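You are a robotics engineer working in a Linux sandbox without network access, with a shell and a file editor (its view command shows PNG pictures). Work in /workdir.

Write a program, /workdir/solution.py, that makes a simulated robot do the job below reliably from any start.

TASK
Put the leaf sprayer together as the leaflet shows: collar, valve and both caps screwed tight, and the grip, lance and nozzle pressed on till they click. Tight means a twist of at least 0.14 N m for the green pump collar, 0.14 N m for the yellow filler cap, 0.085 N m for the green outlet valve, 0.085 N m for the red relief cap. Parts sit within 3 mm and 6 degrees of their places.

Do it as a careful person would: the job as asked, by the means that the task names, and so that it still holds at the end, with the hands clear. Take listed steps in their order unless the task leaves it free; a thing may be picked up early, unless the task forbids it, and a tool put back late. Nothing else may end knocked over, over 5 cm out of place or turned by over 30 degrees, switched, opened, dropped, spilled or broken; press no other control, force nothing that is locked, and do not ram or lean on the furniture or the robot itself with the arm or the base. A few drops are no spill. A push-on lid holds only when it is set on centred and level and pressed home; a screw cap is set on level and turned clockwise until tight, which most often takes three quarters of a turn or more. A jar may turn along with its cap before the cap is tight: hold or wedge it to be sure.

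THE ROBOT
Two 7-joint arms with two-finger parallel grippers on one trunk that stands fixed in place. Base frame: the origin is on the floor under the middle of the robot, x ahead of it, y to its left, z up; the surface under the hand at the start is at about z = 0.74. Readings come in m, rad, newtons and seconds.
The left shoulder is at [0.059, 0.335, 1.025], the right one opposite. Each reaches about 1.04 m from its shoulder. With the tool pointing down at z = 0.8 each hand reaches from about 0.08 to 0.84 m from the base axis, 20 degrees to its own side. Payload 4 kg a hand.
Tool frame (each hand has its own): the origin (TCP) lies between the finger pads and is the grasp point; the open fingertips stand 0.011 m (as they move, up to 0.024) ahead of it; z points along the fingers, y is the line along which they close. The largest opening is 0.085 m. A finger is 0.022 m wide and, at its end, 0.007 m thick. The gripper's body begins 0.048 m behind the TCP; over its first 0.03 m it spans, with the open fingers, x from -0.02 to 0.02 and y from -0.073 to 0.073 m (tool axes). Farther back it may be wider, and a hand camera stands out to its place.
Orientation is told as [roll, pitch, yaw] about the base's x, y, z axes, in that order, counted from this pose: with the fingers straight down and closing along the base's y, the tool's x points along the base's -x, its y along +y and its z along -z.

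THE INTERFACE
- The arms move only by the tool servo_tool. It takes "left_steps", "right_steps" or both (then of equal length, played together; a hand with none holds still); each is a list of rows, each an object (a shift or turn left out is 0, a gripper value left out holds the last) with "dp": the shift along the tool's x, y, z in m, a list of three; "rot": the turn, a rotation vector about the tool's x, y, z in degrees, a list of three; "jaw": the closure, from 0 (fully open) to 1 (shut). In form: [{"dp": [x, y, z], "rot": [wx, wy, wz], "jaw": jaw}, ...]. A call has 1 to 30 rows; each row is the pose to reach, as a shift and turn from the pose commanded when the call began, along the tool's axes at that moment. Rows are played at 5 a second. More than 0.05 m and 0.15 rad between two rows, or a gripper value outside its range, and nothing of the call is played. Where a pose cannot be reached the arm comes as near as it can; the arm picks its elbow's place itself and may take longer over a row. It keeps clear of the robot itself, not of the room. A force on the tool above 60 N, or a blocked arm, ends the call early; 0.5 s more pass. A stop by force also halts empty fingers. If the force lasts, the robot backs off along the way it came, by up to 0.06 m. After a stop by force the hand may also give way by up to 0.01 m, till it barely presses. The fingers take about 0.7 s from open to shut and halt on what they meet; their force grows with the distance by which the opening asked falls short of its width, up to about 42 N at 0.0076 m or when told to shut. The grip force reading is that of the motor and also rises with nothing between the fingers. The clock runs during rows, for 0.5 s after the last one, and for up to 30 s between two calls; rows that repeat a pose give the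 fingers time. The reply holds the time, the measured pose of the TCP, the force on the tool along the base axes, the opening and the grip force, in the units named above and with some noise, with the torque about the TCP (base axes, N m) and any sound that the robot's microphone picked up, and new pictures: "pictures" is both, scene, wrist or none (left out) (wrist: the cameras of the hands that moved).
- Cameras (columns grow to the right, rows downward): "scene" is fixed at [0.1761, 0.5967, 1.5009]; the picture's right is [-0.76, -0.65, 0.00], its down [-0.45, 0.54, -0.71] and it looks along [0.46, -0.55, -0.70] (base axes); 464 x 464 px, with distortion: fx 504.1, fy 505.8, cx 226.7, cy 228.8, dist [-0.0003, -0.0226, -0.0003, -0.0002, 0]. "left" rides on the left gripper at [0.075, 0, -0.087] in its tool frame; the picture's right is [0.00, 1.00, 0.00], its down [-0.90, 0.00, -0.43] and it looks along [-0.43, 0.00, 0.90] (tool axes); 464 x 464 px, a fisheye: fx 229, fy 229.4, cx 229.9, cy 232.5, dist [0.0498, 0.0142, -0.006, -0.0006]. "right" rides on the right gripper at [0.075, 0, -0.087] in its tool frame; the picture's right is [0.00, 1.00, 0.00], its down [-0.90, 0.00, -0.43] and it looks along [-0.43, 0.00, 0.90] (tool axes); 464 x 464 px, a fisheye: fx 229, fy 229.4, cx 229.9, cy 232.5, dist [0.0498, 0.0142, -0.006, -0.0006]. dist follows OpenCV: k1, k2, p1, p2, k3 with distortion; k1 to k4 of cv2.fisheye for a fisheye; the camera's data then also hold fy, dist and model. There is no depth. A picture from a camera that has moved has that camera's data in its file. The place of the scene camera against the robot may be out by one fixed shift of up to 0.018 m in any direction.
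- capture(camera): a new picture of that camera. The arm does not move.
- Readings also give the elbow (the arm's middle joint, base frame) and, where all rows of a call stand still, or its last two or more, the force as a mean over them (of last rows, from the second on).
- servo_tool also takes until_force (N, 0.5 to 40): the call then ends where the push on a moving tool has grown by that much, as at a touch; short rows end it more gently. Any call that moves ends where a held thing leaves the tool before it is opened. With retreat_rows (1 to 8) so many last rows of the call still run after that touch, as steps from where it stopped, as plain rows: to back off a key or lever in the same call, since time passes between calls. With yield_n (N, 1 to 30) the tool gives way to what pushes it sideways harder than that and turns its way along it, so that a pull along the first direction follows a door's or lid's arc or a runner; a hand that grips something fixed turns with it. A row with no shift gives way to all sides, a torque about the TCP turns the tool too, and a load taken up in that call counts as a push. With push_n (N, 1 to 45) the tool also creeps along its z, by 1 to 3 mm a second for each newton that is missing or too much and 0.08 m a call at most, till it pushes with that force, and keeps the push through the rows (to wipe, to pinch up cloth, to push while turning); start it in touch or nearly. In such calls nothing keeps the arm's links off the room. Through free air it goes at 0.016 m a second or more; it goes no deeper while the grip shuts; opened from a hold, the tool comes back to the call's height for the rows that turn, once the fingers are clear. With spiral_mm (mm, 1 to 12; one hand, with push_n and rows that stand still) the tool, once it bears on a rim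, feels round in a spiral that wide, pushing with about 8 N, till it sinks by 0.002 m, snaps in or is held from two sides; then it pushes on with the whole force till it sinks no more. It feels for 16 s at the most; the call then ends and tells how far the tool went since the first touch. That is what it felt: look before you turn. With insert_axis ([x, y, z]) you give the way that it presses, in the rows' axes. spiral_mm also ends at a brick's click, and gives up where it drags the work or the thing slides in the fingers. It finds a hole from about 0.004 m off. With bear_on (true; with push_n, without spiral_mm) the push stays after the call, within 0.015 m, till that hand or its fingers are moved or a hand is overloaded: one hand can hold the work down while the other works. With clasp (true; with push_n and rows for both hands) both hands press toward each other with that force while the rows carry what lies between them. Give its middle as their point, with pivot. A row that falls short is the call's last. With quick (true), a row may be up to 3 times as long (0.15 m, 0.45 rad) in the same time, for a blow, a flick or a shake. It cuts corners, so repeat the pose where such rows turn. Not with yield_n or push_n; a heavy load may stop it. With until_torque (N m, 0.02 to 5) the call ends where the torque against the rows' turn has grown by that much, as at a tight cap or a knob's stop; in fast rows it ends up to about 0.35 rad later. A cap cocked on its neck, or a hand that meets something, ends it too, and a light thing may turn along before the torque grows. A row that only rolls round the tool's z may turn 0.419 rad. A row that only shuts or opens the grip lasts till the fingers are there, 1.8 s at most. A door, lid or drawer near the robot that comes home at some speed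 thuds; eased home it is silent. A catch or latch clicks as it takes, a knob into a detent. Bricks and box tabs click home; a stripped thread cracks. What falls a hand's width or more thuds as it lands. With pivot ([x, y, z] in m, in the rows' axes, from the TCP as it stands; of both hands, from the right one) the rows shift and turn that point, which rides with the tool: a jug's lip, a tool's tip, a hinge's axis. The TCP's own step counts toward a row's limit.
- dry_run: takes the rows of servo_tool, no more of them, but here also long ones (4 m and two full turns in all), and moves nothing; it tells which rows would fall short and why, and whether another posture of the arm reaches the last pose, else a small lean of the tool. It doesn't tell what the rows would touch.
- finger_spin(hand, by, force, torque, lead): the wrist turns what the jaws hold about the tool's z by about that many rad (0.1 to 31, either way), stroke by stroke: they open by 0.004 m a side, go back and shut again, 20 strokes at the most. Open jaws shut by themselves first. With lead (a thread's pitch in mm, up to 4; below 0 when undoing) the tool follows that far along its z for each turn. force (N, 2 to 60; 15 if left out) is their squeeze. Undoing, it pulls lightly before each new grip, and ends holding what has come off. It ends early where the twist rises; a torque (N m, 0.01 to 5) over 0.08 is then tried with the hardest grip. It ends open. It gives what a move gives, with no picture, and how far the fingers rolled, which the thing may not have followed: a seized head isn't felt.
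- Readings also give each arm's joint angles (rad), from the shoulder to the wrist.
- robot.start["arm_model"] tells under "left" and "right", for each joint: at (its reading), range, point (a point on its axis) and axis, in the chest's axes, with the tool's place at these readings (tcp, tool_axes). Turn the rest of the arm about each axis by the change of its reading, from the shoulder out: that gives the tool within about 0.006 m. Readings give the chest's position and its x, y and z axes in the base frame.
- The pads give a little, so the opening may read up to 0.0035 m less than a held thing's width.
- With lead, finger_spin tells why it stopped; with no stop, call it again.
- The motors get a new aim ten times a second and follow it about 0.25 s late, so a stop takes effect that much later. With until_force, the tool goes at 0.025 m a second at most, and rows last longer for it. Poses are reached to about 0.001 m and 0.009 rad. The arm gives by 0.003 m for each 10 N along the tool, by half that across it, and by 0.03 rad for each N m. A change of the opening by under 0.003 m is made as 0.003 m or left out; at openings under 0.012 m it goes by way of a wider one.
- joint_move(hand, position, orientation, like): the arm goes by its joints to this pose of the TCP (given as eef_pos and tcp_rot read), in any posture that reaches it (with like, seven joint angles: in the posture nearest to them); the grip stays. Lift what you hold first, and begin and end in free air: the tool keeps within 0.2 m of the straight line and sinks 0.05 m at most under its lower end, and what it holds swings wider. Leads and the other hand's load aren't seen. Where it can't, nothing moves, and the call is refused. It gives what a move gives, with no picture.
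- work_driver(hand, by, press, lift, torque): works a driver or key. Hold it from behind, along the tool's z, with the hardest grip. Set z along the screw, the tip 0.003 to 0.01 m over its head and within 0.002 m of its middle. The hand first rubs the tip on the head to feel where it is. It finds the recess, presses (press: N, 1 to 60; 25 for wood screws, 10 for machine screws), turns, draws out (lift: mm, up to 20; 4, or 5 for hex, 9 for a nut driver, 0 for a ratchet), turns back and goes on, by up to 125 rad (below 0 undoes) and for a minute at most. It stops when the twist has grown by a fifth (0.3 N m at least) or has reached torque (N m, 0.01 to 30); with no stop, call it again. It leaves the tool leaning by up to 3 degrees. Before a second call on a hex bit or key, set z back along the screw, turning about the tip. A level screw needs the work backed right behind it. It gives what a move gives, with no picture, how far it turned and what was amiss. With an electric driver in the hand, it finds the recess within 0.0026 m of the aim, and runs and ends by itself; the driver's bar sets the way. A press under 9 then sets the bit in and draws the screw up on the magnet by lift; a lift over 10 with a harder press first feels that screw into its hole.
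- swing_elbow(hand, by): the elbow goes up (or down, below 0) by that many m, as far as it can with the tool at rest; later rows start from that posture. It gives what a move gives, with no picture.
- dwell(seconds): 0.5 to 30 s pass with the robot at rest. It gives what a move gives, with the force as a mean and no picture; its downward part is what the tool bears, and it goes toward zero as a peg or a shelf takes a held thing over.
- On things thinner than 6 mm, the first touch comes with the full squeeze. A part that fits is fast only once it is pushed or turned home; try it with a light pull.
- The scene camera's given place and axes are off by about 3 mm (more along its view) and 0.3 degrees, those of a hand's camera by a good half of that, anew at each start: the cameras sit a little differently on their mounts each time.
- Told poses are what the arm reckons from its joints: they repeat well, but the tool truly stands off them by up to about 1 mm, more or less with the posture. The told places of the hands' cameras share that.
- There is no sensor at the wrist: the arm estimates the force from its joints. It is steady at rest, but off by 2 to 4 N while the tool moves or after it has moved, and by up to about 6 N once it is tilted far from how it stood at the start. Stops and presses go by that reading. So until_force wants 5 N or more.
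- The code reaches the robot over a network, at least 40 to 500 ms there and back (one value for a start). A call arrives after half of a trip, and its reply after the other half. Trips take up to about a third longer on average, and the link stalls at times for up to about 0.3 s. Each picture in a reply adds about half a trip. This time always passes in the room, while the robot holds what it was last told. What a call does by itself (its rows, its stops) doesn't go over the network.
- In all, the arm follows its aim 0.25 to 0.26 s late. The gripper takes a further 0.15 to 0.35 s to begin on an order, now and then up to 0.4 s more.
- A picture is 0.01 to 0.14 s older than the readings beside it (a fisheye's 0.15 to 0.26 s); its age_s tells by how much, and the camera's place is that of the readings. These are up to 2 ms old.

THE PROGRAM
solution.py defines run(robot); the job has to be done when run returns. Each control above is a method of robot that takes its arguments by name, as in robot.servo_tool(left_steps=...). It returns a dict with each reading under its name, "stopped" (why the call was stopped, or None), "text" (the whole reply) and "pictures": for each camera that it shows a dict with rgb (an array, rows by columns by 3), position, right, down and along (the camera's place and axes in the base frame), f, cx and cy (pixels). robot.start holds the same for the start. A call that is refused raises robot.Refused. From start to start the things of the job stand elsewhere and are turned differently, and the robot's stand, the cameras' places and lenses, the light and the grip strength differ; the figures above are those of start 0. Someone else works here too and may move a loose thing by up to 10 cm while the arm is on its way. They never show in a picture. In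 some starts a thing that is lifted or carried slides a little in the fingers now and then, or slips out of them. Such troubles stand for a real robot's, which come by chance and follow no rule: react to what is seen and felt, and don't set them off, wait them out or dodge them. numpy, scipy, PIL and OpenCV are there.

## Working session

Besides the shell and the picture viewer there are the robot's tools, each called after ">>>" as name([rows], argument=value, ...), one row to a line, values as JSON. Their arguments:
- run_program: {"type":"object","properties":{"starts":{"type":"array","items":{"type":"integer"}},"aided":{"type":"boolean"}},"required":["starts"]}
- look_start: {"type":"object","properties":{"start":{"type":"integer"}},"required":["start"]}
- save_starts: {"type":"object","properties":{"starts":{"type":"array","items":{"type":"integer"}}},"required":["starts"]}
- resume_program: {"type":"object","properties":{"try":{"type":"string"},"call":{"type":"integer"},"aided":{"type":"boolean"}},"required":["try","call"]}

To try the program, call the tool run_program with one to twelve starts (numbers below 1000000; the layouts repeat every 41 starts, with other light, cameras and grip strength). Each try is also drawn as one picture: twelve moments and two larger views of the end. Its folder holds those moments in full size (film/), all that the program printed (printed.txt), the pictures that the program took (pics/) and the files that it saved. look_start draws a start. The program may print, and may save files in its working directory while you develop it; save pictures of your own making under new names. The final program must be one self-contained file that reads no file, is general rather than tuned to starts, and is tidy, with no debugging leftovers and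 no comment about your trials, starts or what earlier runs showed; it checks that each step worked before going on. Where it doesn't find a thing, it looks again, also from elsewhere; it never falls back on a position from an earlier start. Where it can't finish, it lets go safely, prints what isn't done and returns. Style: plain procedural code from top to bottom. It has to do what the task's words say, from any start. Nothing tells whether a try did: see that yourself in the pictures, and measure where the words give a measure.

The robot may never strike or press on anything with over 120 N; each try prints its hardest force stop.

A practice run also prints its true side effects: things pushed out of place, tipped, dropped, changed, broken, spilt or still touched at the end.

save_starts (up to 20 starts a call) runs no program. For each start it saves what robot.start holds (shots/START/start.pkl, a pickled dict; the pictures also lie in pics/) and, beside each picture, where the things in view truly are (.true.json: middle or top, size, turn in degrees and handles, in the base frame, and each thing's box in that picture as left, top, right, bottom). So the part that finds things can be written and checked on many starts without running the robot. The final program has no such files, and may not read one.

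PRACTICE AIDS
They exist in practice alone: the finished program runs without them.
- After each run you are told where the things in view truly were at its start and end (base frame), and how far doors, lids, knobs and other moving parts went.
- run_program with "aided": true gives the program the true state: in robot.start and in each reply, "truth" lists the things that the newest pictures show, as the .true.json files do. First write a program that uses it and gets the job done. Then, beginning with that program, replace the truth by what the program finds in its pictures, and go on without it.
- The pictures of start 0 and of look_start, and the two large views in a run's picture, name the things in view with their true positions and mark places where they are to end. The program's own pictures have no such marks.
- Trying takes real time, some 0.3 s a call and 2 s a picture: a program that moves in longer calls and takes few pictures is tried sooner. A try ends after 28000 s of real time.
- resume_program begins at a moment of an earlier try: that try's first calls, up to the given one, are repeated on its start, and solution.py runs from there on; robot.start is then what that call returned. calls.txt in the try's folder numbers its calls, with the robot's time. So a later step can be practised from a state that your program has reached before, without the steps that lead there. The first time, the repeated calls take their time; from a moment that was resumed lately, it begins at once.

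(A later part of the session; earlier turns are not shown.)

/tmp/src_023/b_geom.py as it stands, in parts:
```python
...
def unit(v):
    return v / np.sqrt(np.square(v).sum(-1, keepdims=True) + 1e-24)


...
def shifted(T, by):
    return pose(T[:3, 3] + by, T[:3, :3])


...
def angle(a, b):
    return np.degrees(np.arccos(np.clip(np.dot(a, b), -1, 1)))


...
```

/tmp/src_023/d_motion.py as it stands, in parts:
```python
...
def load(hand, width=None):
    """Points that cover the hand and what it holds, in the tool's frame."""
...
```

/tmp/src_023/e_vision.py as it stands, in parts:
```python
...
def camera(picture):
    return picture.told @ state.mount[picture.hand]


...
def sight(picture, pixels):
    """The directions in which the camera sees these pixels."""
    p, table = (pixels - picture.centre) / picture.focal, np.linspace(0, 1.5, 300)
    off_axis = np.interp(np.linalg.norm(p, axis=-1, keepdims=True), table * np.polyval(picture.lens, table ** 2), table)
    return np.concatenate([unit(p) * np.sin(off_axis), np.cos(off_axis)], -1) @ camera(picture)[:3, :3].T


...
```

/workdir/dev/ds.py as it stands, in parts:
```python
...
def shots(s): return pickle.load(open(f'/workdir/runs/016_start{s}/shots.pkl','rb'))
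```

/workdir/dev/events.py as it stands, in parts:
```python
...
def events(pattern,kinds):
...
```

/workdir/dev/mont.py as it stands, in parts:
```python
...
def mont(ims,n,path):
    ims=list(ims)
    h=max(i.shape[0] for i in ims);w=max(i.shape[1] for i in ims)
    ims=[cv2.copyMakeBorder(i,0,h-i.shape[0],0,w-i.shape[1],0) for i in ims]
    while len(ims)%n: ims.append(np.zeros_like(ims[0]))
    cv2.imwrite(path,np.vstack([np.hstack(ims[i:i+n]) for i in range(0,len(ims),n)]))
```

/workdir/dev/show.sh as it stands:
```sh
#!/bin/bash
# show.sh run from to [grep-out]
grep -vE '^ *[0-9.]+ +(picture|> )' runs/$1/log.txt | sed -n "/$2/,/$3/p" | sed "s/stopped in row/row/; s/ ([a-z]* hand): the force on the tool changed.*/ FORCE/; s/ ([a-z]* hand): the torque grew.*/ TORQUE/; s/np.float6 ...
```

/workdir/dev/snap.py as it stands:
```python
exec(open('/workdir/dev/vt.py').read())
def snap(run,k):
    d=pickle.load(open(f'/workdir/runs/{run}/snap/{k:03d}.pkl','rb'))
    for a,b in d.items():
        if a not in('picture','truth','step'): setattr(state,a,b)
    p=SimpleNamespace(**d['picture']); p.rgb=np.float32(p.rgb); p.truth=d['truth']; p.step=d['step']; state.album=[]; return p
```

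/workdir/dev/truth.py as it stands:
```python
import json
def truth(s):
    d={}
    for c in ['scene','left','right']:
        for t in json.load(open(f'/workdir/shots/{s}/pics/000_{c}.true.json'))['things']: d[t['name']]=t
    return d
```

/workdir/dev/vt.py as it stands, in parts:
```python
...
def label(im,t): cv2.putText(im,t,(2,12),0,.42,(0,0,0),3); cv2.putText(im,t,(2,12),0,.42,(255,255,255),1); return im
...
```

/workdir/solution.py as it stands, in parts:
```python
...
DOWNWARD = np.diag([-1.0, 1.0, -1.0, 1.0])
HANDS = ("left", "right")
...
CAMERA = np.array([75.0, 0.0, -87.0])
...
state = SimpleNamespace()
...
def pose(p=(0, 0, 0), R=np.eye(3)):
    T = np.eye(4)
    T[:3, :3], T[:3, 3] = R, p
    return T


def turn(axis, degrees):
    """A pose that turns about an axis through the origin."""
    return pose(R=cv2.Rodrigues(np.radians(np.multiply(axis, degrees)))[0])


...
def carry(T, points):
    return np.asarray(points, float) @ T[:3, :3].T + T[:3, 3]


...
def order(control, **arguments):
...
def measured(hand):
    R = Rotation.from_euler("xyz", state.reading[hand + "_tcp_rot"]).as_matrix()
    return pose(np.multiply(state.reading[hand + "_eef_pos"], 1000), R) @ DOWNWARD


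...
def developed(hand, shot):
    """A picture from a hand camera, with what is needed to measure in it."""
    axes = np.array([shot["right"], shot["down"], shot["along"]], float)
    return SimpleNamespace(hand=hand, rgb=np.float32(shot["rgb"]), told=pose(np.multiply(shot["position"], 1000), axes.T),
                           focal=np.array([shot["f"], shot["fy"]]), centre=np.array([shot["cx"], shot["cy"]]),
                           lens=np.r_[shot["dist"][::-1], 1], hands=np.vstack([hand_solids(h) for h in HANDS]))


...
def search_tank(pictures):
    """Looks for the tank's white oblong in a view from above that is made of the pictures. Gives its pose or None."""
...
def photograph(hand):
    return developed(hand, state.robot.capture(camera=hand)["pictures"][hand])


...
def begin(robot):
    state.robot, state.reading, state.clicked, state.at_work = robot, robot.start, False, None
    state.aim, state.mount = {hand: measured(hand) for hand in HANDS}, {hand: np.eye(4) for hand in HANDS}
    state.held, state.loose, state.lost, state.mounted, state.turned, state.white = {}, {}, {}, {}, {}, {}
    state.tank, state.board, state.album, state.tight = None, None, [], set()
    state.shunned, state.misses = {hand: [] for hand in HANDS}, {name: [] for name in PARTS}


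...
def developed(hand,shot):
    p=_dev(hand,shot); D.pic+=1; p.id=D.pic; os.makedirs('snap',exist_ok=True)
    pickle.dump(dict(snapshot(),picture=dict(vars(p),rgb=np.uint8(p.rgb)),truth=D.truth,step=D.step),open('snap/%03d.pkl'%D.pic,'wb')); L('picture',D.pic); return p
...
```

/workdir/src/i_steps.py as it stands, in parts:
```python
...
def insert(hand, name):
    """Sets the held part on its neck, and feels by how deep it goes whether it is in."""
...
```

View /workdir/runs/023_start47/film.png

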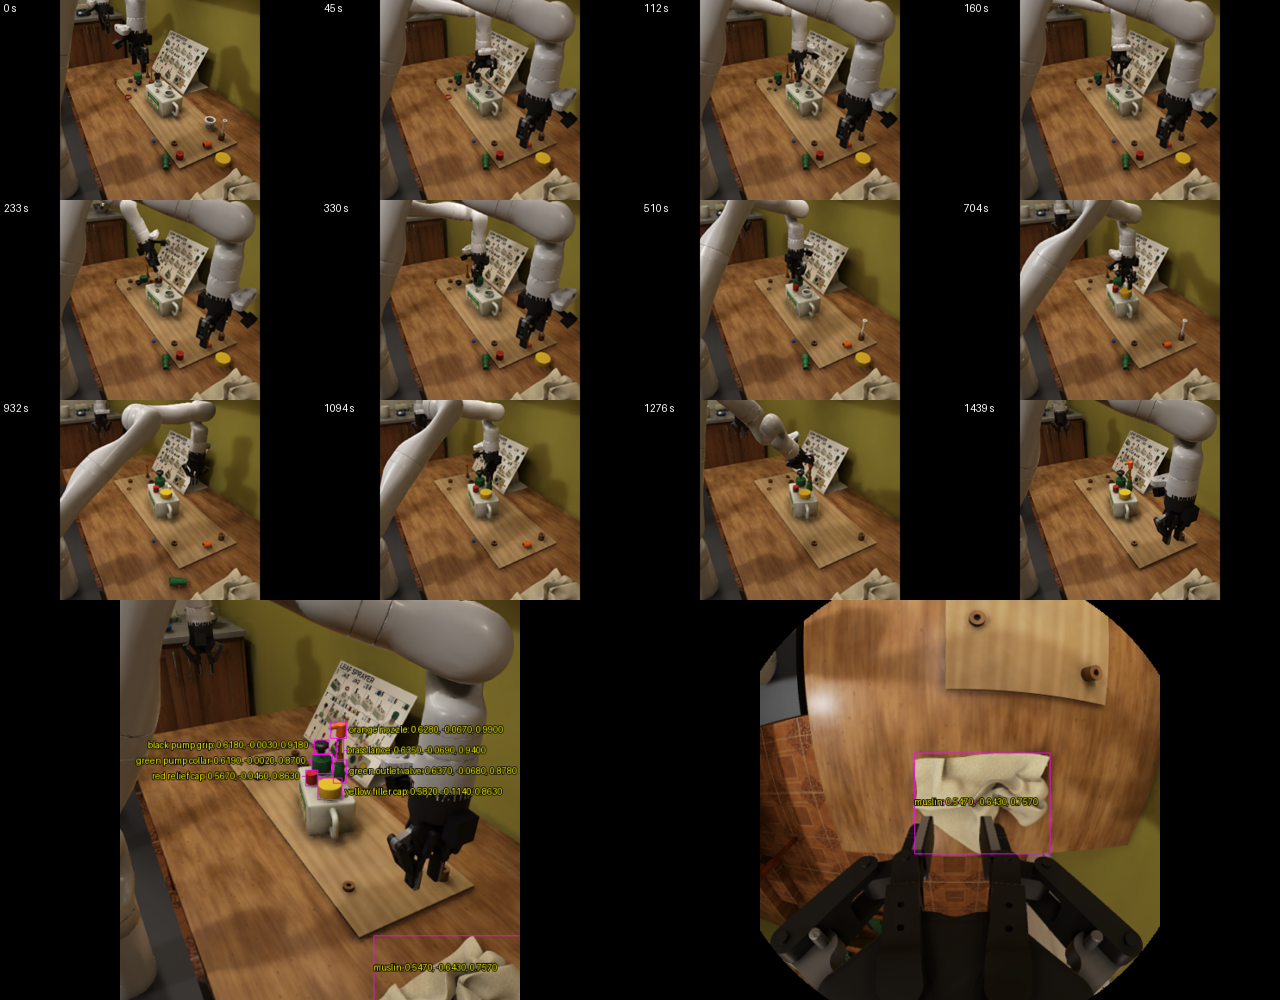

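```bash
cd /workdir && cat > /tmp/q.py <<'E'
exec(open('/workdir/dev/events.py').read())
found=[]
for f in sorted(glob.glob('/workdir/runs/02[123]_*/snap/[0-9]*.pkl')):
    d=pickle.load(open(f,'rb')); T=d['picture']['told']
    a=angle(T[:3,2],unit(np.array([750,-100,1480.])-T[:3,3]))
    if a<80: found.append((a,f,T[:3,3]))
found.sort(key=lambda f:f[0]); ims=[]
for a,f,p in found[:14]: print('%.0f'%a,f,p)
for a,f,p in found[:6]:
    d=pickle.load(open(f,'rb')); ims.append(label(d['picture']['rgb'][:,:,::-1].copy(),f[14:]))
mont(ims,3,'/tmp/m.png')
E
python /tmp/q.py
```

```text
37 /workdir/runs/023_start50/snap/064.pkl [449.4  93.  802.2]
39 /workdir/runs/023_start42/snap/065.pkl [444.1  38.2 801.3]
39 /workdir/runs/023_start50/snap/063.pkl [484.4  66.  834.4]
41 /workdir/runs/023_start42/snap/064.pkl [480.1  13.  832.7]
45 /workdir/runs/021_start14/snap/037.pkl [ 478.  -118.5  830.9]
46 /workdir/runs/021_start14/snap/036.pkl [517.3 -95.5 920.9]
54 /workdir/runs/023_start42/snap/148.pkl [664.4  42.7 929.8]
56 /workdir/runs/021_start14/snap/154.pkl [ 661.9 -210.7  940.1]
57 /workdir/runs/022_start21/snap/148.pkl [ 692.9 -183.9  940.1]
58 /workdir/runs/021_start4/snap/154.pkl [ 623.1 -167.2  940. ]
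58 /workdir/runs/022_start37/snap/109.pkl [ 695.2 -277.2  865.9]
59 /workdir/runs/022_start37/snap/135.pkl [ 695.3 -238.5  958.5]
62 /workdir/runs/023_start42/snap/111.pkl [ 610.7 -224.2  866.7]
62 /workdir/runs/022_start37/snap/108.pkl [ 698.2 -233.3  888.6]
```

View /tmp/m.png

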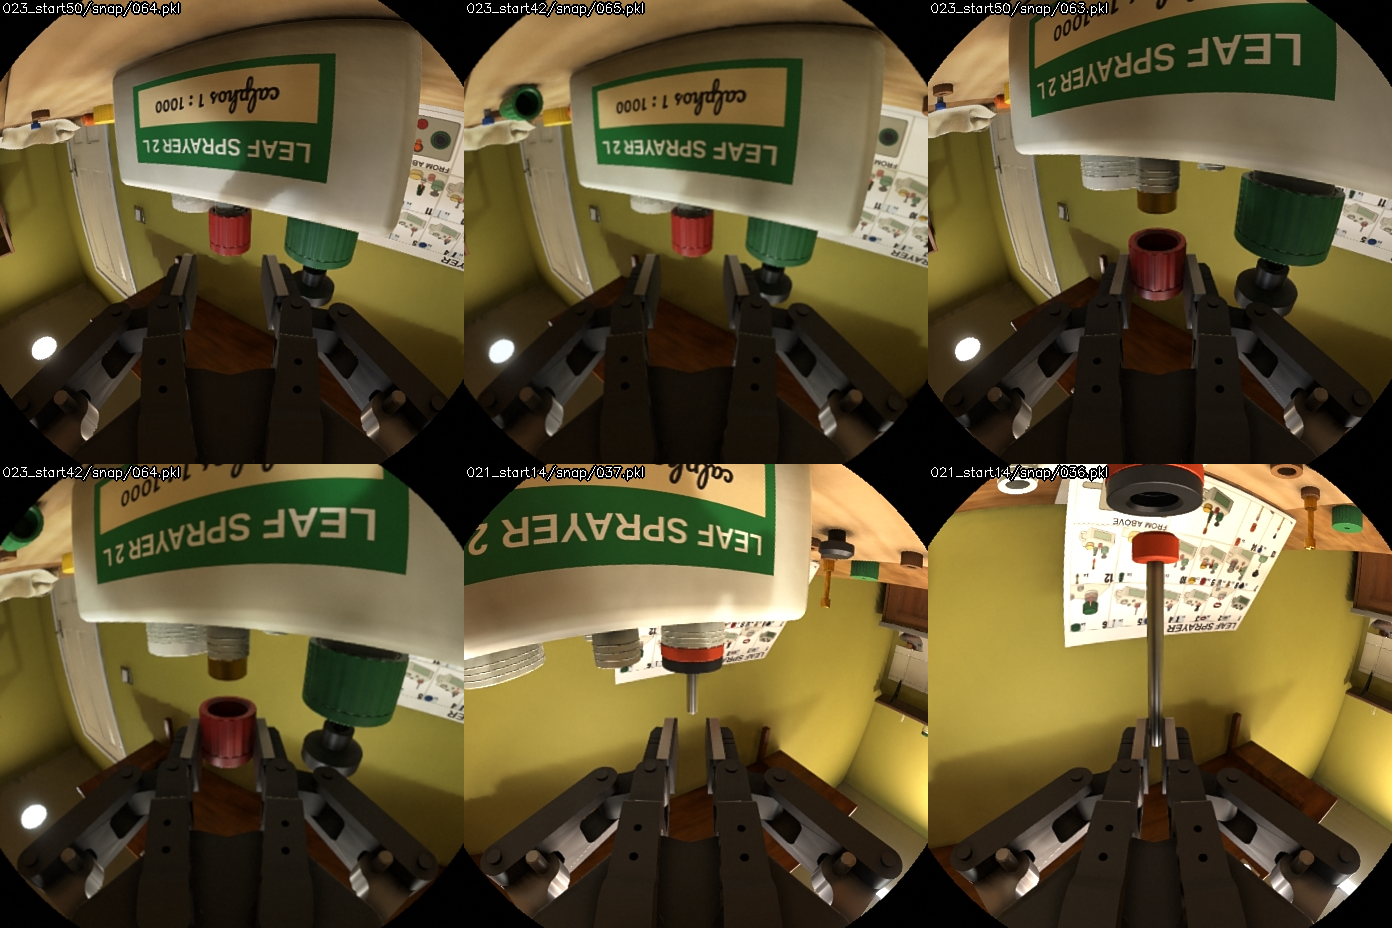

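```bash
cd /workdir && cat > dev/x3.py <<'E'

def run(robot):
    import pickle
    begin(robot); shots=[]
    first = [developed(hand, state.reading["pictures"][hand]) for hand in HANDS]
    for picture in first: state.white[picture.hand] = np.float32([1.04, 1, 0.93]) * np.percentile(picture.rgb[..., 0], 97)
    state.tank=state.board=search_tank(first); print(state.tank[:3,3])
    for hand,side in (("left",1),("right",-1)):
        for x,y,z,up in ((600,330,1150,25),(560,200,1280,0),(660,480,1100,35)):
            T=pose((x,side*y,z))@turn(Y,-90-up)@turn(Z,180)@DOWNWARD
            if carry(T,CAMERA)[2]>carry(T,[0,0,-87])[2]: T=T@turn(Z,180)
            rpy=Rotation.from_matrix((T@DOWNWARD)[:3,:3]).as_euler("xyz")
            try: order("joint_move",hand=hand,position=(T[:3,3]/1000).tolist(),orientation=rpy.tolist())
            except Trouble as e: print(e); continue
            order("dwell",seconds=0.5); shots.append(vars(photograph(hand))); print(hand,measured(hand)[:3,3],state.reading["stopped"])
    pickle.dump((state.tank,shots),open("shots.pkl","wb"))
E
cat src/[a-z]_*.py dev/x3.py > solution.py
```

```text
(no output)
```

>>> run_program(starts=[35,38], aided=true)

```text
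start 35: the program ran to its end; ended at 16 s after 10 calls; force stops 0; side effects: none; picture: runs/024_start35/film.png
truly, at the start (base frame, m): pump seal middle [0.553, -0.062, 0.753], turned -77.0 degrees; pump barrel middle [0.778, 0.069, 0.797], turned -50.0 degrees; valve ball middle [0.538, 0.198, 0.758], turned -165.0 degrees; pump plunger middle [0.72, 0.16, 0.803], turned -90.0 degrees; filler strainer middle [0.867, -0.389, 0.762], turned -60.0 degrees; dip tube middle [0.76, -0.45, 0.802], turned -90.0 degrees; nozzle filter middle [0.514, -0.269, 0.758], turned -109.0 degrees; relief poppet middle [0.571, 0.272, 0.763], turned 134.0 degrees; green pump collar middle [0.664, 0.221, 0.765], turned -107.0 degrees; black pump grip middle [0.748, 0.321, 0.755], turned 40.0 degrees; yellow filler cap middle [0.687, -0.415, 0.762], turned 127.0 degrees; green outlet valve middle [0.56, -0.209, 0.762], turned 7.0 degrees; brass lance middle [0.73, 0.24, 0.793], turned -90.0 degrees; orange nozzle middle [0.66, -0.285, 0.759], turned 158.0 degrees; red relief cap middle [0.397, -0.299, 0.754], turned 102.0 degrees; sprayer tank middle [0.66, -0.125, 0.81], turned -90.0 degrees
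truly, at the end (base frame, m): pump seal middle [0.553, -0.062, 0.753], turned -77.0 degrees; pump barrel middle [0.778, 0.069, 0.797], turned -50.0 degrees; valve ball middle [0.538, 0.198, 0.758], turned -165.0 degrees; pump plunger middle [0.72, 0.16, 0.803], turned -90.0 degrees; filler strainer middle [0.867, -0.389, 0.762], turned -60.0 degrees; dip tube middle [0.76, -0.45, 0.802], turned -90.0 degrees; nozzle filter middle [0.514, -0.269, 0.758], turned -109.0 degrees; relief poppet middle [0.571, 0.272, 0.763], turned 134.0 degrees; green pump collar middle [0.664, 0.221, 0.765], turned -107.0 degrees; black pump grip middle [0.748, 0.321, 0.755], turned 40.0 degrees; yellow filler cap middle [0.687, -0.415, 0.762], turned 127.0 degrees; green outlet valve middle [0.56, -0.209, 0.762], turned 7.0 degrees; brass lance middle [0.73, 0.24, 0.793], turned -90.0 degrees; orange nozzle middle [0.66, -0.285, 0.759], turned 158.0 degrees; red relief cap middle [0.397, -0.299, 0.754], turned 102.0 degrees
[ 657.51043416 -101.43665928  748.43213272]
the robot refused a move (it found no way there; nothing moved)
<frozen runpy>:88: UserWarning: Gimbal lock detected. Setting third angle to zero since it is not possible to uniquely determine all angles.
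left [ 559.9  199.9 1279.9] None
the robot refused a move (it found no way there; nothing moved)
the robot refused a move (it found no way there; nothing moved)
right [ 560.5 -199.9 1280.2] None
the robot refused a move (it found no way there; nothing moved)

start 38: the program ran to its end; ended at 15 s after 10 calls; force stops 0; side effects: none; picture: runs/024_start38/film.png
truly, at the start (base frame, m): pump seal middle [0.551, 0.092, 0.753], turned -107.0 degrees; pump barrel middle [0.674, 0.359, 0.797], turned -159.0 degrees; valve ball middle [0.55, 0.353, 0.758], turned -52.0 degrees; pump plunger middle [0.72, 0.26, 0.803], turned -90.0 degrees; filler strainer middle [0.709, -0.271, 0.775], turned -15.0 degrees; dip tube middle [0.76, -0.35, 0.802], turned -90.0 degrees; nozzle filter middle [0.512, -0.321, 0.758], turned -54.0 degrees; relief poppet middle [0.493, 0.299, 0.754], turned -79.0 degrees; green pump collar middle [0.635, 0.25, 0.765], turned -90.0 degrees; black pump grip middle [0.792, 0.059, 0.763], turned -3.0 degrees; yellow filler cap middle [0.676, -0.378, 0.762], turned 113.0 degrees; green outlet valve middle [0.463, -0.188, 0.753], turned -38.0 degrees; brass lance middle [0.73, 0.34, 0.793], turned -90.0 degrees; orange nozzle middle [0.607, -0.236, 0.759], turned -145.0 degrees; red relief cap middle [0.593, -0.323, 0.763], turned -156.0 degrees; sprayer tank middle [0.66, -0.025, 0.81], turned -90.0 degrees
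truly, at the end (base frame, m): pump seal middle [0.551, 0.092, 0.753], turned -107.0 degrees; pump barrel middle [0.674, 0.359, 0.797], turned -159.0 degrees; valve ball middle [0.55, 0.353, 0.758], turned -52.0 degrees; pump plunger middle [0.72, 0.26, 0.803], turned -90.0 degrees; filler strainer middle [0.709, -0.271, 0.775], turned -15.0 degrees; dip tube middle [0.76, -0.35, 0.802], turned -90.0 degrees; nozzle filter middle [0.512, -0.321, 0.758], turned -54.0 degrees; relief poppet middle [0.493, 0.299, 0.754], turned -79.0 degrees; green pump collar middle [0.635, 0.25, 0.765], turned -90.0 degrees; black pump grip middle [0.792, 0.059, 0.763], turned -3.0 degrees; yellow filler cap middle [0.676, -0.378, 0.762], turned 113.0 degrees; green outlet valve middle [0.463, -0.188, 0.753], turned -38.0 degrees; brass lance middle [0.73, 0.34, 0.793], turned -90.0 degrees; orange nozzle middle [0.607, -0.236, 0.759], turned -145.0 degrees
[657.30900197  -2.13443173 748.42444184]
the robot refused a move (it found no way there; nothing moved)
<frozen runpy>:88: UserWarning: Gimbal lock detected. Setting third angle to zero since it is not possible to uniquely determine all angles.
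left [ 559.5  199.9 1280. ] None
the robot refused a move (it found no way there; nothing moved)
the robot refused a move (it found no way there; nothing moved)
right [ 560.  -199.8 1280.2] None
the robot refused a move (it found no way there; nothing moved)
```

```bash
cd /workdir && cat src/[a-z]_*.py dev/log.py > solution.py; cat > /tmp/q.py <<'E'
exec(open('/workdir/dev/events.py').read())
ims=[]
for r in ('024_start35','024_start38'):
    K,S=pickle.load(open(f'/workdir/runs/{r}/shots.pkl','rb'))
    for s in S: print(s['told'].round(2).tolist()); ims.append(cv2.resize(np.uint8(np.clip(255*(s['rgb']/255)**.7,0,255))[:,:,::-1].copy(),(696,696),interpolation=cv2.INTER_CUBIC))
mont(ims,2,'/tmp/m.png')
E
python /tmp/q.py
```

```text
[[-0.0, -0.42, 0.91, 472.9], [1.0, 0.0, 0.0, 198.9], [-0.0, 0.91, 0.42, 1203.9], [0.0, 0.0, 0.0, 1.0]]
[[0.0, -0.43, 0.9, 472.8], [1.0, 0.0, -0.0, -199.1], [-0.0, 0.9, 0.43, 1205.3], [0.0, 0.0, 0.0, 1.0]]
[[0.0, -0.43, 0.9, 473.0], [1.0, 0.0, -0.0, 200.0], [-0.0, 0.9, 0.43, 1203.5], [0.0, 0.0, 0.0, 1.0]]
[[-0.0, -0.42, 0.91, 471.4], [1.0, -0.0, -0.0, -199.6], [0.0, 0.91, 0.42, 1205.8], [0.0, 0.0, 0.0, 1.0]]
```

View /tmp/m.png

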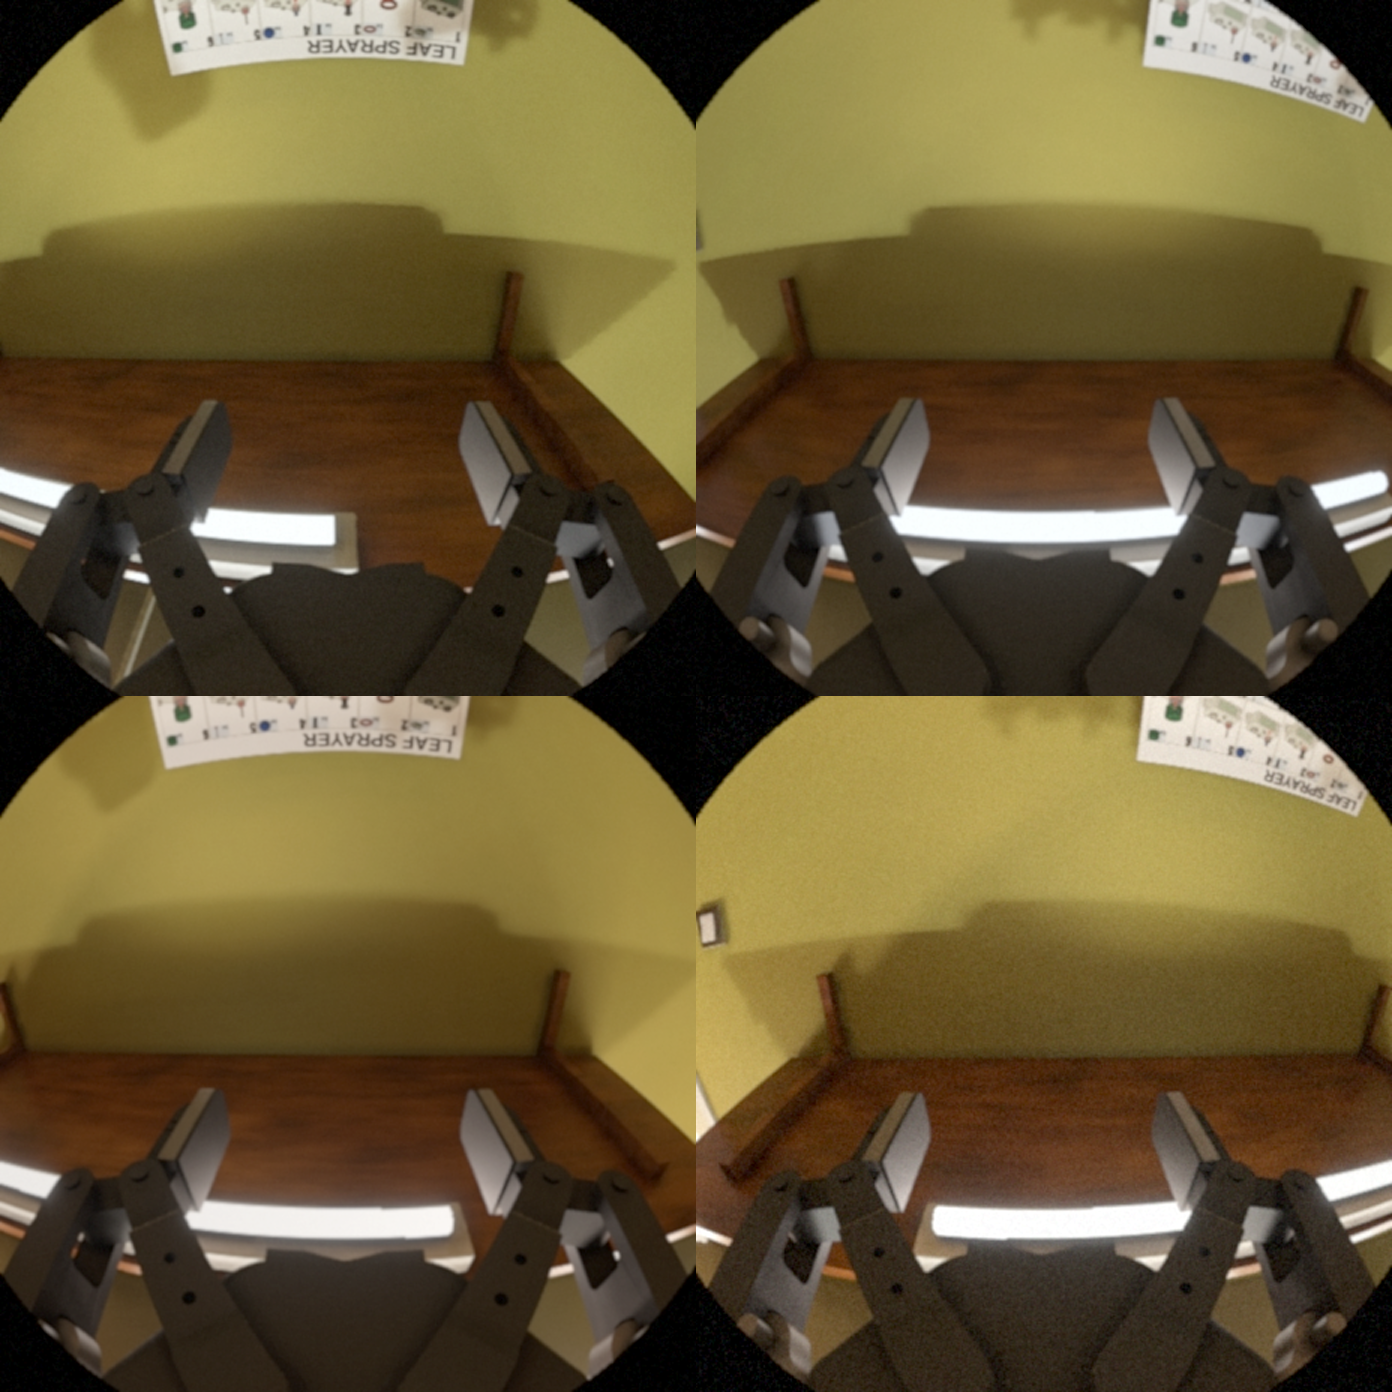

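```bash
cd /workdir && cat > /tmp/q.py <<'E'
exec(open('/workdir/dev/events.py').read())
P={}
for r,off in (('35',[660,-99.5,0]),('38',[660,.5,0])):
    K,S=pickle.load(open(f'/workdir/runs/024_start{r}/shots.pkl','rb'))
    for s in S: p=SimpleNamespace(**s); p.told=shifted(p.told,-np.array(off)); P[r+p.hand[0]]=p
def ray(k,u,v): return camera(P[k])[:3,3],sight(P[k],(np.array([u,v])+.5)/1.5-.5)
def tri(*obs):
    A=0;b=0
    R=[ray(*o) for o in obs]
    for e,d in R: M=np.eye(3)-np.outer(d,d); A=A+M; b=b+M@e
    x=np.linalg.solve(A,b); return x.round(),[round(np.linalg.norm(np.cross(x-e,d))) for e,d in R]
print('bracket L low',tri(('35l',515,273),('35r',664,290),('38l',562,276),('38r',688,292)))
print('bracket R low',tri(('35r',91,281),('38r',130,280),('38l',3,289)))
print('bracket L top',tri(('35l',503,358),('35r',646,358),('38l',548,357),('38r',673,356)))
print('wall corner L',tri(('35l',557,362),('38l',594,360)))
print('lamp L lit',tri(('35l',333,517),('38l',452,512),('35r',684,474)))
print('lamp L lit front',tri(('35l',334,544),('38l',454,537),('35r',688,490)))
print('housing L back',tri(('35l',355,513),('38l',464,507)))
print('housing L front',tri(('35l',357,566),('38l',474,554)))
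def at(z,*o): e,d=ray(*o); return (e+d*(z-e[2])/d[2]).round()
for z in (1440,1460,1480,1500):
    print(z,[at(z,*o) for o in (('35l',680,540),('38l',680,536),('38l',540,576),('38r',204,576),('38r',4,533),('38r',220,556),('38r',237,536),('38r',237,512),('38l',650,480))])
E
python /tmp/q.py; python - <<'E'
import sys; sys.path.insert(0,'/workdir/dev')
import truth as TR, collections
print(collections.Counter(tuple(round(c,3) for c in TR.truth(n)['sprayer tank']['centre'][:2]) for n in range(41)))
print(TR.truth(16)['sprayer tank']['centre'])
E
```

```text
bracket L low (array([ 387.,  608., 1326.]), [5, 4, 4, 4])
bracket R low (array([ 390., -611., 1328.]), [2, 2, 4])
bracket L top (array([ 376.,  610., 1490.]), [3, 5, 3, 4])
wall corner L (array([ 410.,  768., 1514.]), [2, 2])
lamp L lit (array([  -3.,  290., 1449.]), [2, 2, 2])
lamp L lit front (array([ -20.,  291., 1461.]), [1, 2, 1])
housing L back (array([   8.,  308., 1455.]), [0, 0])
housing L front (array([ -37.,  309., 1468.]), [1, 1])
1440 [array([ -83.,  598., 1440.]), array([ -79.,  502., 1440.]), array([ -79.,  344., 1440.]), array([ -72., -302., 1440.]), array([ -81., -510., 1440.]), array([ -54., -294., 1440.]), array([ -34., -285., 1440.]), array([ -10., -291., 1440.]), array([  -7.,  519., 1440.])]
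1460 [array([ -74.,  623., 1460.]), array([ -70.,  527., 1460.]), array([ -70.,  356., 1460.]), array([ -63., -311., 1460.]), array([ -71., -537., 1460.]), array([ -42., -302., 1460.]), array([ -21., -293., 1460.]), array([   5., -299., 1460.]), array([   9.,  546., 1460.])]
1480 [array([ -66.,  648., 1480.]), array([ -61.,  553., 1480.]), array([ -60.,  368., 1480.]), array([ -53., -319., 1480.]), array([ -62., -563., 1480.]), array([ -31., -310., 1480.]), array([  -8., -300., 1480.]), array([  21., -307., 1480.]), array([  24.,  573., 1480.])]
1500 [array([ -57.,  674., 1500.]), array([ -52.,  578., 1500.]), array([ -51.,  380., 1500.]), array([ -43., -328., 1500.]), array([ -53., -590., 1500.]), array([ -19., -318., 1500.]), array([   6., -307., 1500.]), array([  36., -314., 1500.]), array([  39.,  600., 1500.])]
Counter({(0.66, -0.125): 10, (0.61, -0.075): 9, (0.66, -0.025): 4, (0.66, -0.075): 4, (0.61, 0.025): 4, (0.66, 0.025): 3, (0.61, -0.025): 2, (0.61, -0.125): 2, (0.71, -0.075): 1, (0.61, -0.175): 1, (0.66, -0.175): 1})
[0.61, 0.025, 0.81]
```

```bash
cd /workdir && cat dev/mc.py | head -60; dev/show.sh 023_start54 'MOUNT grip' 'MOUNT poppet' | grep -vE "^ *[0-9.]+ #" | cut -c1-150; grep -B6 -A3 "no free way" runs/023_start46/log.txt | cut -c1-200
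```

```text
"""Monte Carlo of the planner on shuffled layouts (and on parts dropped anywhere): mc.py mode from to"""
import sys; ARGS=sys.argv[1:]; sys.argv=sys.argv[:1]
exec(open('/workdir/dev/sim.py').read())
LAY=[]
for n in range(41):
    t=TR.truth(n); k=np.array(t['sprayer tank']['centre'][:2])*1000+[0,25.5]
    LAY.append((k,{a:(np.array(t[b]['centre'][:2])*1000-k,t[b]['tilt']) for a,b in TRUE.items() if b in t}))
def drop(n,c,way,yaw): return at_rest(n,way,np.r_[c[:2],floor_under(c)],yaw,rng.choice([79,-79]))
def survey():
    state.tank=state.board=pose([*LAY[rng.integers(41)][0],BOARD_TOP]); park('left'); park('right'); state.at_work='left'
    for n in sorted(TRUE,key=lambda n:-height(n)):
        while True:
            L=LAY[rng.integers(41)][1]
            if n not in L: continue
            xy,tilt=L[n]; stand=min(np.hypot(xy[0]-s[0],xy[1]-s[1]) for s in STANDS.values())<3
            c=carry(state.board,[*(xy+(0 if stand else rng.uniform(-20,20,2))),0])
            way=min(resting_ways(n),key=lambda w:abs(w[0]-tilt*(n!='ball')))
            T=drop(n,c,way,rng.uniform(0,360)); O=obstacles(n)
            if stand or clearance(O[1:2],carry(T,part_skin(n)),2)>-1 and clearance(O[2:],carry(T,part_skin(n)))>GAP: break
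        state.loose[n]=T
_pf=plan_fetch
def plan_fetch(n):
    r=_pf(n)
    if not r: F.notes.append('NONE %s at %s tilt %.0f'%(n,carry(inverse(state.tank),middle(n,state.loose[n])).round(),angle(state.loose[n][:3,2],Z)))
    return r
_pm=plan_move
def plan_move(n,c,t,b):
    r=_pm(n,c,t,b)
    if r and b: F.notes.append(('BOLD ' if c is grasps(n) else 'ODD ')+n)
    return r
def screw(n): state.tight.add(n); state.mounted[n][2,3]=PARTS[n]['home']
GAP=14
if ARGS[0]=='drop':
    _m=mount
    def mount(n):
        if n in state.loose and n not in F.dropped:
            F.dropped.add(n); a=middle(n,state.loose[n]); b=carry(state.tank,[*PARTS[n]['neck'],0])
            while True:
                c=a+(b-a)*rng.uniform(0,1)+rng.normal(0,50,3); ways=resting_ways(n); lying=[w for w in ways if 0<w[0]<180]
                ways=lying if lying and (height(n)>45 or rng.random()<.6) else ways
                T=drop(n,c,ways[rng.integers(len(ways))],rng.uniform(0,360)); O=obstacles(n)
                if clearance(O[1:],carry(T,part_skin(n)),2)>-1: break
            state.loose[n]=T
        try: _m(n)
        except Trouble as e:
            F.notes.append('FAIL %s: %s'%(n,e)); F.fails[n]=F.fails.get(n,0)+1
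            if n in state.loose and F.fails[n]<3 and not state.held: return
            for h in list(state.held): state.held.pop(h); set_jaws(h,70)
            state.loose.pop(n,None); state.mounted[n]=on_neck(n,PARTS[n].get('home',PARTS[n]['rest'])); state.tight.add(n); F.notes.append('GAVEUP '+n)
for a in range(int(ARGS[1]),int(ARGS[2])):
    rng=np.random.default_rng(a); t=time.time(); F=Fake(0); F.moved=[]; F.dropped=set(); F.fails={}; print('== case',a,flush=True); run(F)
    notes=[x for i,x in enumerate(F.notes) if (i==0 or x[:12]!=F.notes[i-1][:12]) and not any(w in x for w in('lean','LIMIT','seal HIT'))]
    print('  tank',state.tank[:2,3],'cpu %.0f jm %d'%(time.time()-t,F.jm),notes,flush=True)
 350.5 === MOUNT grip call 162
 350.5 plan_move right slant 28 lean 34 w 40+16 cpu 2.3
 356.5 look_closely True sup 0.62 err [2.6 0.5 -1.2] tilt 33/3
 356.5 TROUBLE in take the grip lies otherwise than it seemed
 360.2 track_tank True sup 0.90 at [653.7 -98.1 748.6] -2.7 err [-0.6 0.4 0. ] 0.3
 360.2 === MOUNT grip call 166
 360.2 plan_move right slant 25 lean 16 w 40+16 cpu 2.0
 366.1 look_closely True sup 0.50 err [3.8 1.6 0.9] tilt 53/3
 366.1 TROUBLE in take the grip lies otherwise than it seemed
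 370.5 track_tank True sup 0.90 at [653.5 -98.1 748.7] -2.6 err [-0.8 0.4 0.1] 0.4
 370.5 === MOUNT grip call 170
 370.5 plan_move right slant 28 lean 34 w 40+16 cpu 1.7
 375.6 look_closely True sup 0.68 err [2.9 0.5 0.2] tilt 36/3
 375.6 TROUBLE in take the grip lies otherwise than it seemed
 379.4 track_tank True sup 0.91 at [653.8 -98.2 748.3] -2.7 err [-0.6 0.3 -0.3] 0.3
 379.4 === MOUNT grip call 174
 379.4 plan_move right slant 21 lean 16 w 40+16
 383.5 look_closely True sup 0.82 err [-0.9 0.6 -0.9] tilt 0/3
 383.5 TROUBLE in take the grip lies otherwise than it seemed
 387.4 track_tank True sup 0.91 at [653.6 -98.5 748.5] -2.7 err [-0.7 0. -0.1] 0.3
 387.4 === MOUNT grip call 178
 387.4 plan_move left slant 8 lean 8 w 40+16
 396.8 look_closely True sup 0.82 err [1.4 -0.4 -0.6] tilt 5/3
 407.0 look_in_hand sup 0.53 moved [-0.1 -0.1 -0.6] [0. -0. 0.] err [1.3 -0.3 -0.4] tilt 0/3 | before err [1.4 -0.5 -0.9] tilt 0/3
 407.0 track_tank True sup 0.91 at [655.6 -99. 748.6] -3.2 err [1.2 -0.5 -0. ] -0.2
 411.8 lower z 156.6
 415.3 press True
 418.2 === MOUNT poppet call 191
 915.8  #501 servo r 17 {'until_force': 7} p [ 40.8 -18.5 245.9] sl 68 yaw -6.0 F [ 0.9 -1.1  2.4] Tz -0.01 w 23.1 q [ 1.  -0.5  1.1  2. ]  STOP stopped in row 16 (right hand): the force on the tool c
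 915.8  lower z 233.2 cpu 0.0
 917.1 #502 servo r 1  p [ 40.7 -18.5 245.7] sl 68 yaw -6.0 F [ 0.9 -0.8  1.4] Tz -0.01 w 31.2 q [ 1.  -0.5  1.1  2. ]  
 918.5 #503 servo r 4  p [ 50.3 -58.5 262.7] sl 68 yaw -5.9 F [2.7 0.7 1.5] Tz 0.23 w 31.2 q [ 0.9 -0.5  1.2  2. ]  
 918.5 plan_move right slant 16 lean 16 w 24+16 cpu 0.3
 918.5 > take nozzle
 918.5  TROUBLE in travel no free way for the right hand
 918.5  TROUBLE in take no free way for the right hand
 918.5 > recover nozzle
 918.5  > relocate_tank
 924.2   #504 servo r 19  p [-19.  -33.9 219.6] sl 12 yaw -30.4 F [-0.5  1.5  2.2] Tz -0.13 w 31.2 q [0.6 0.1 1.1 0.7]  
```

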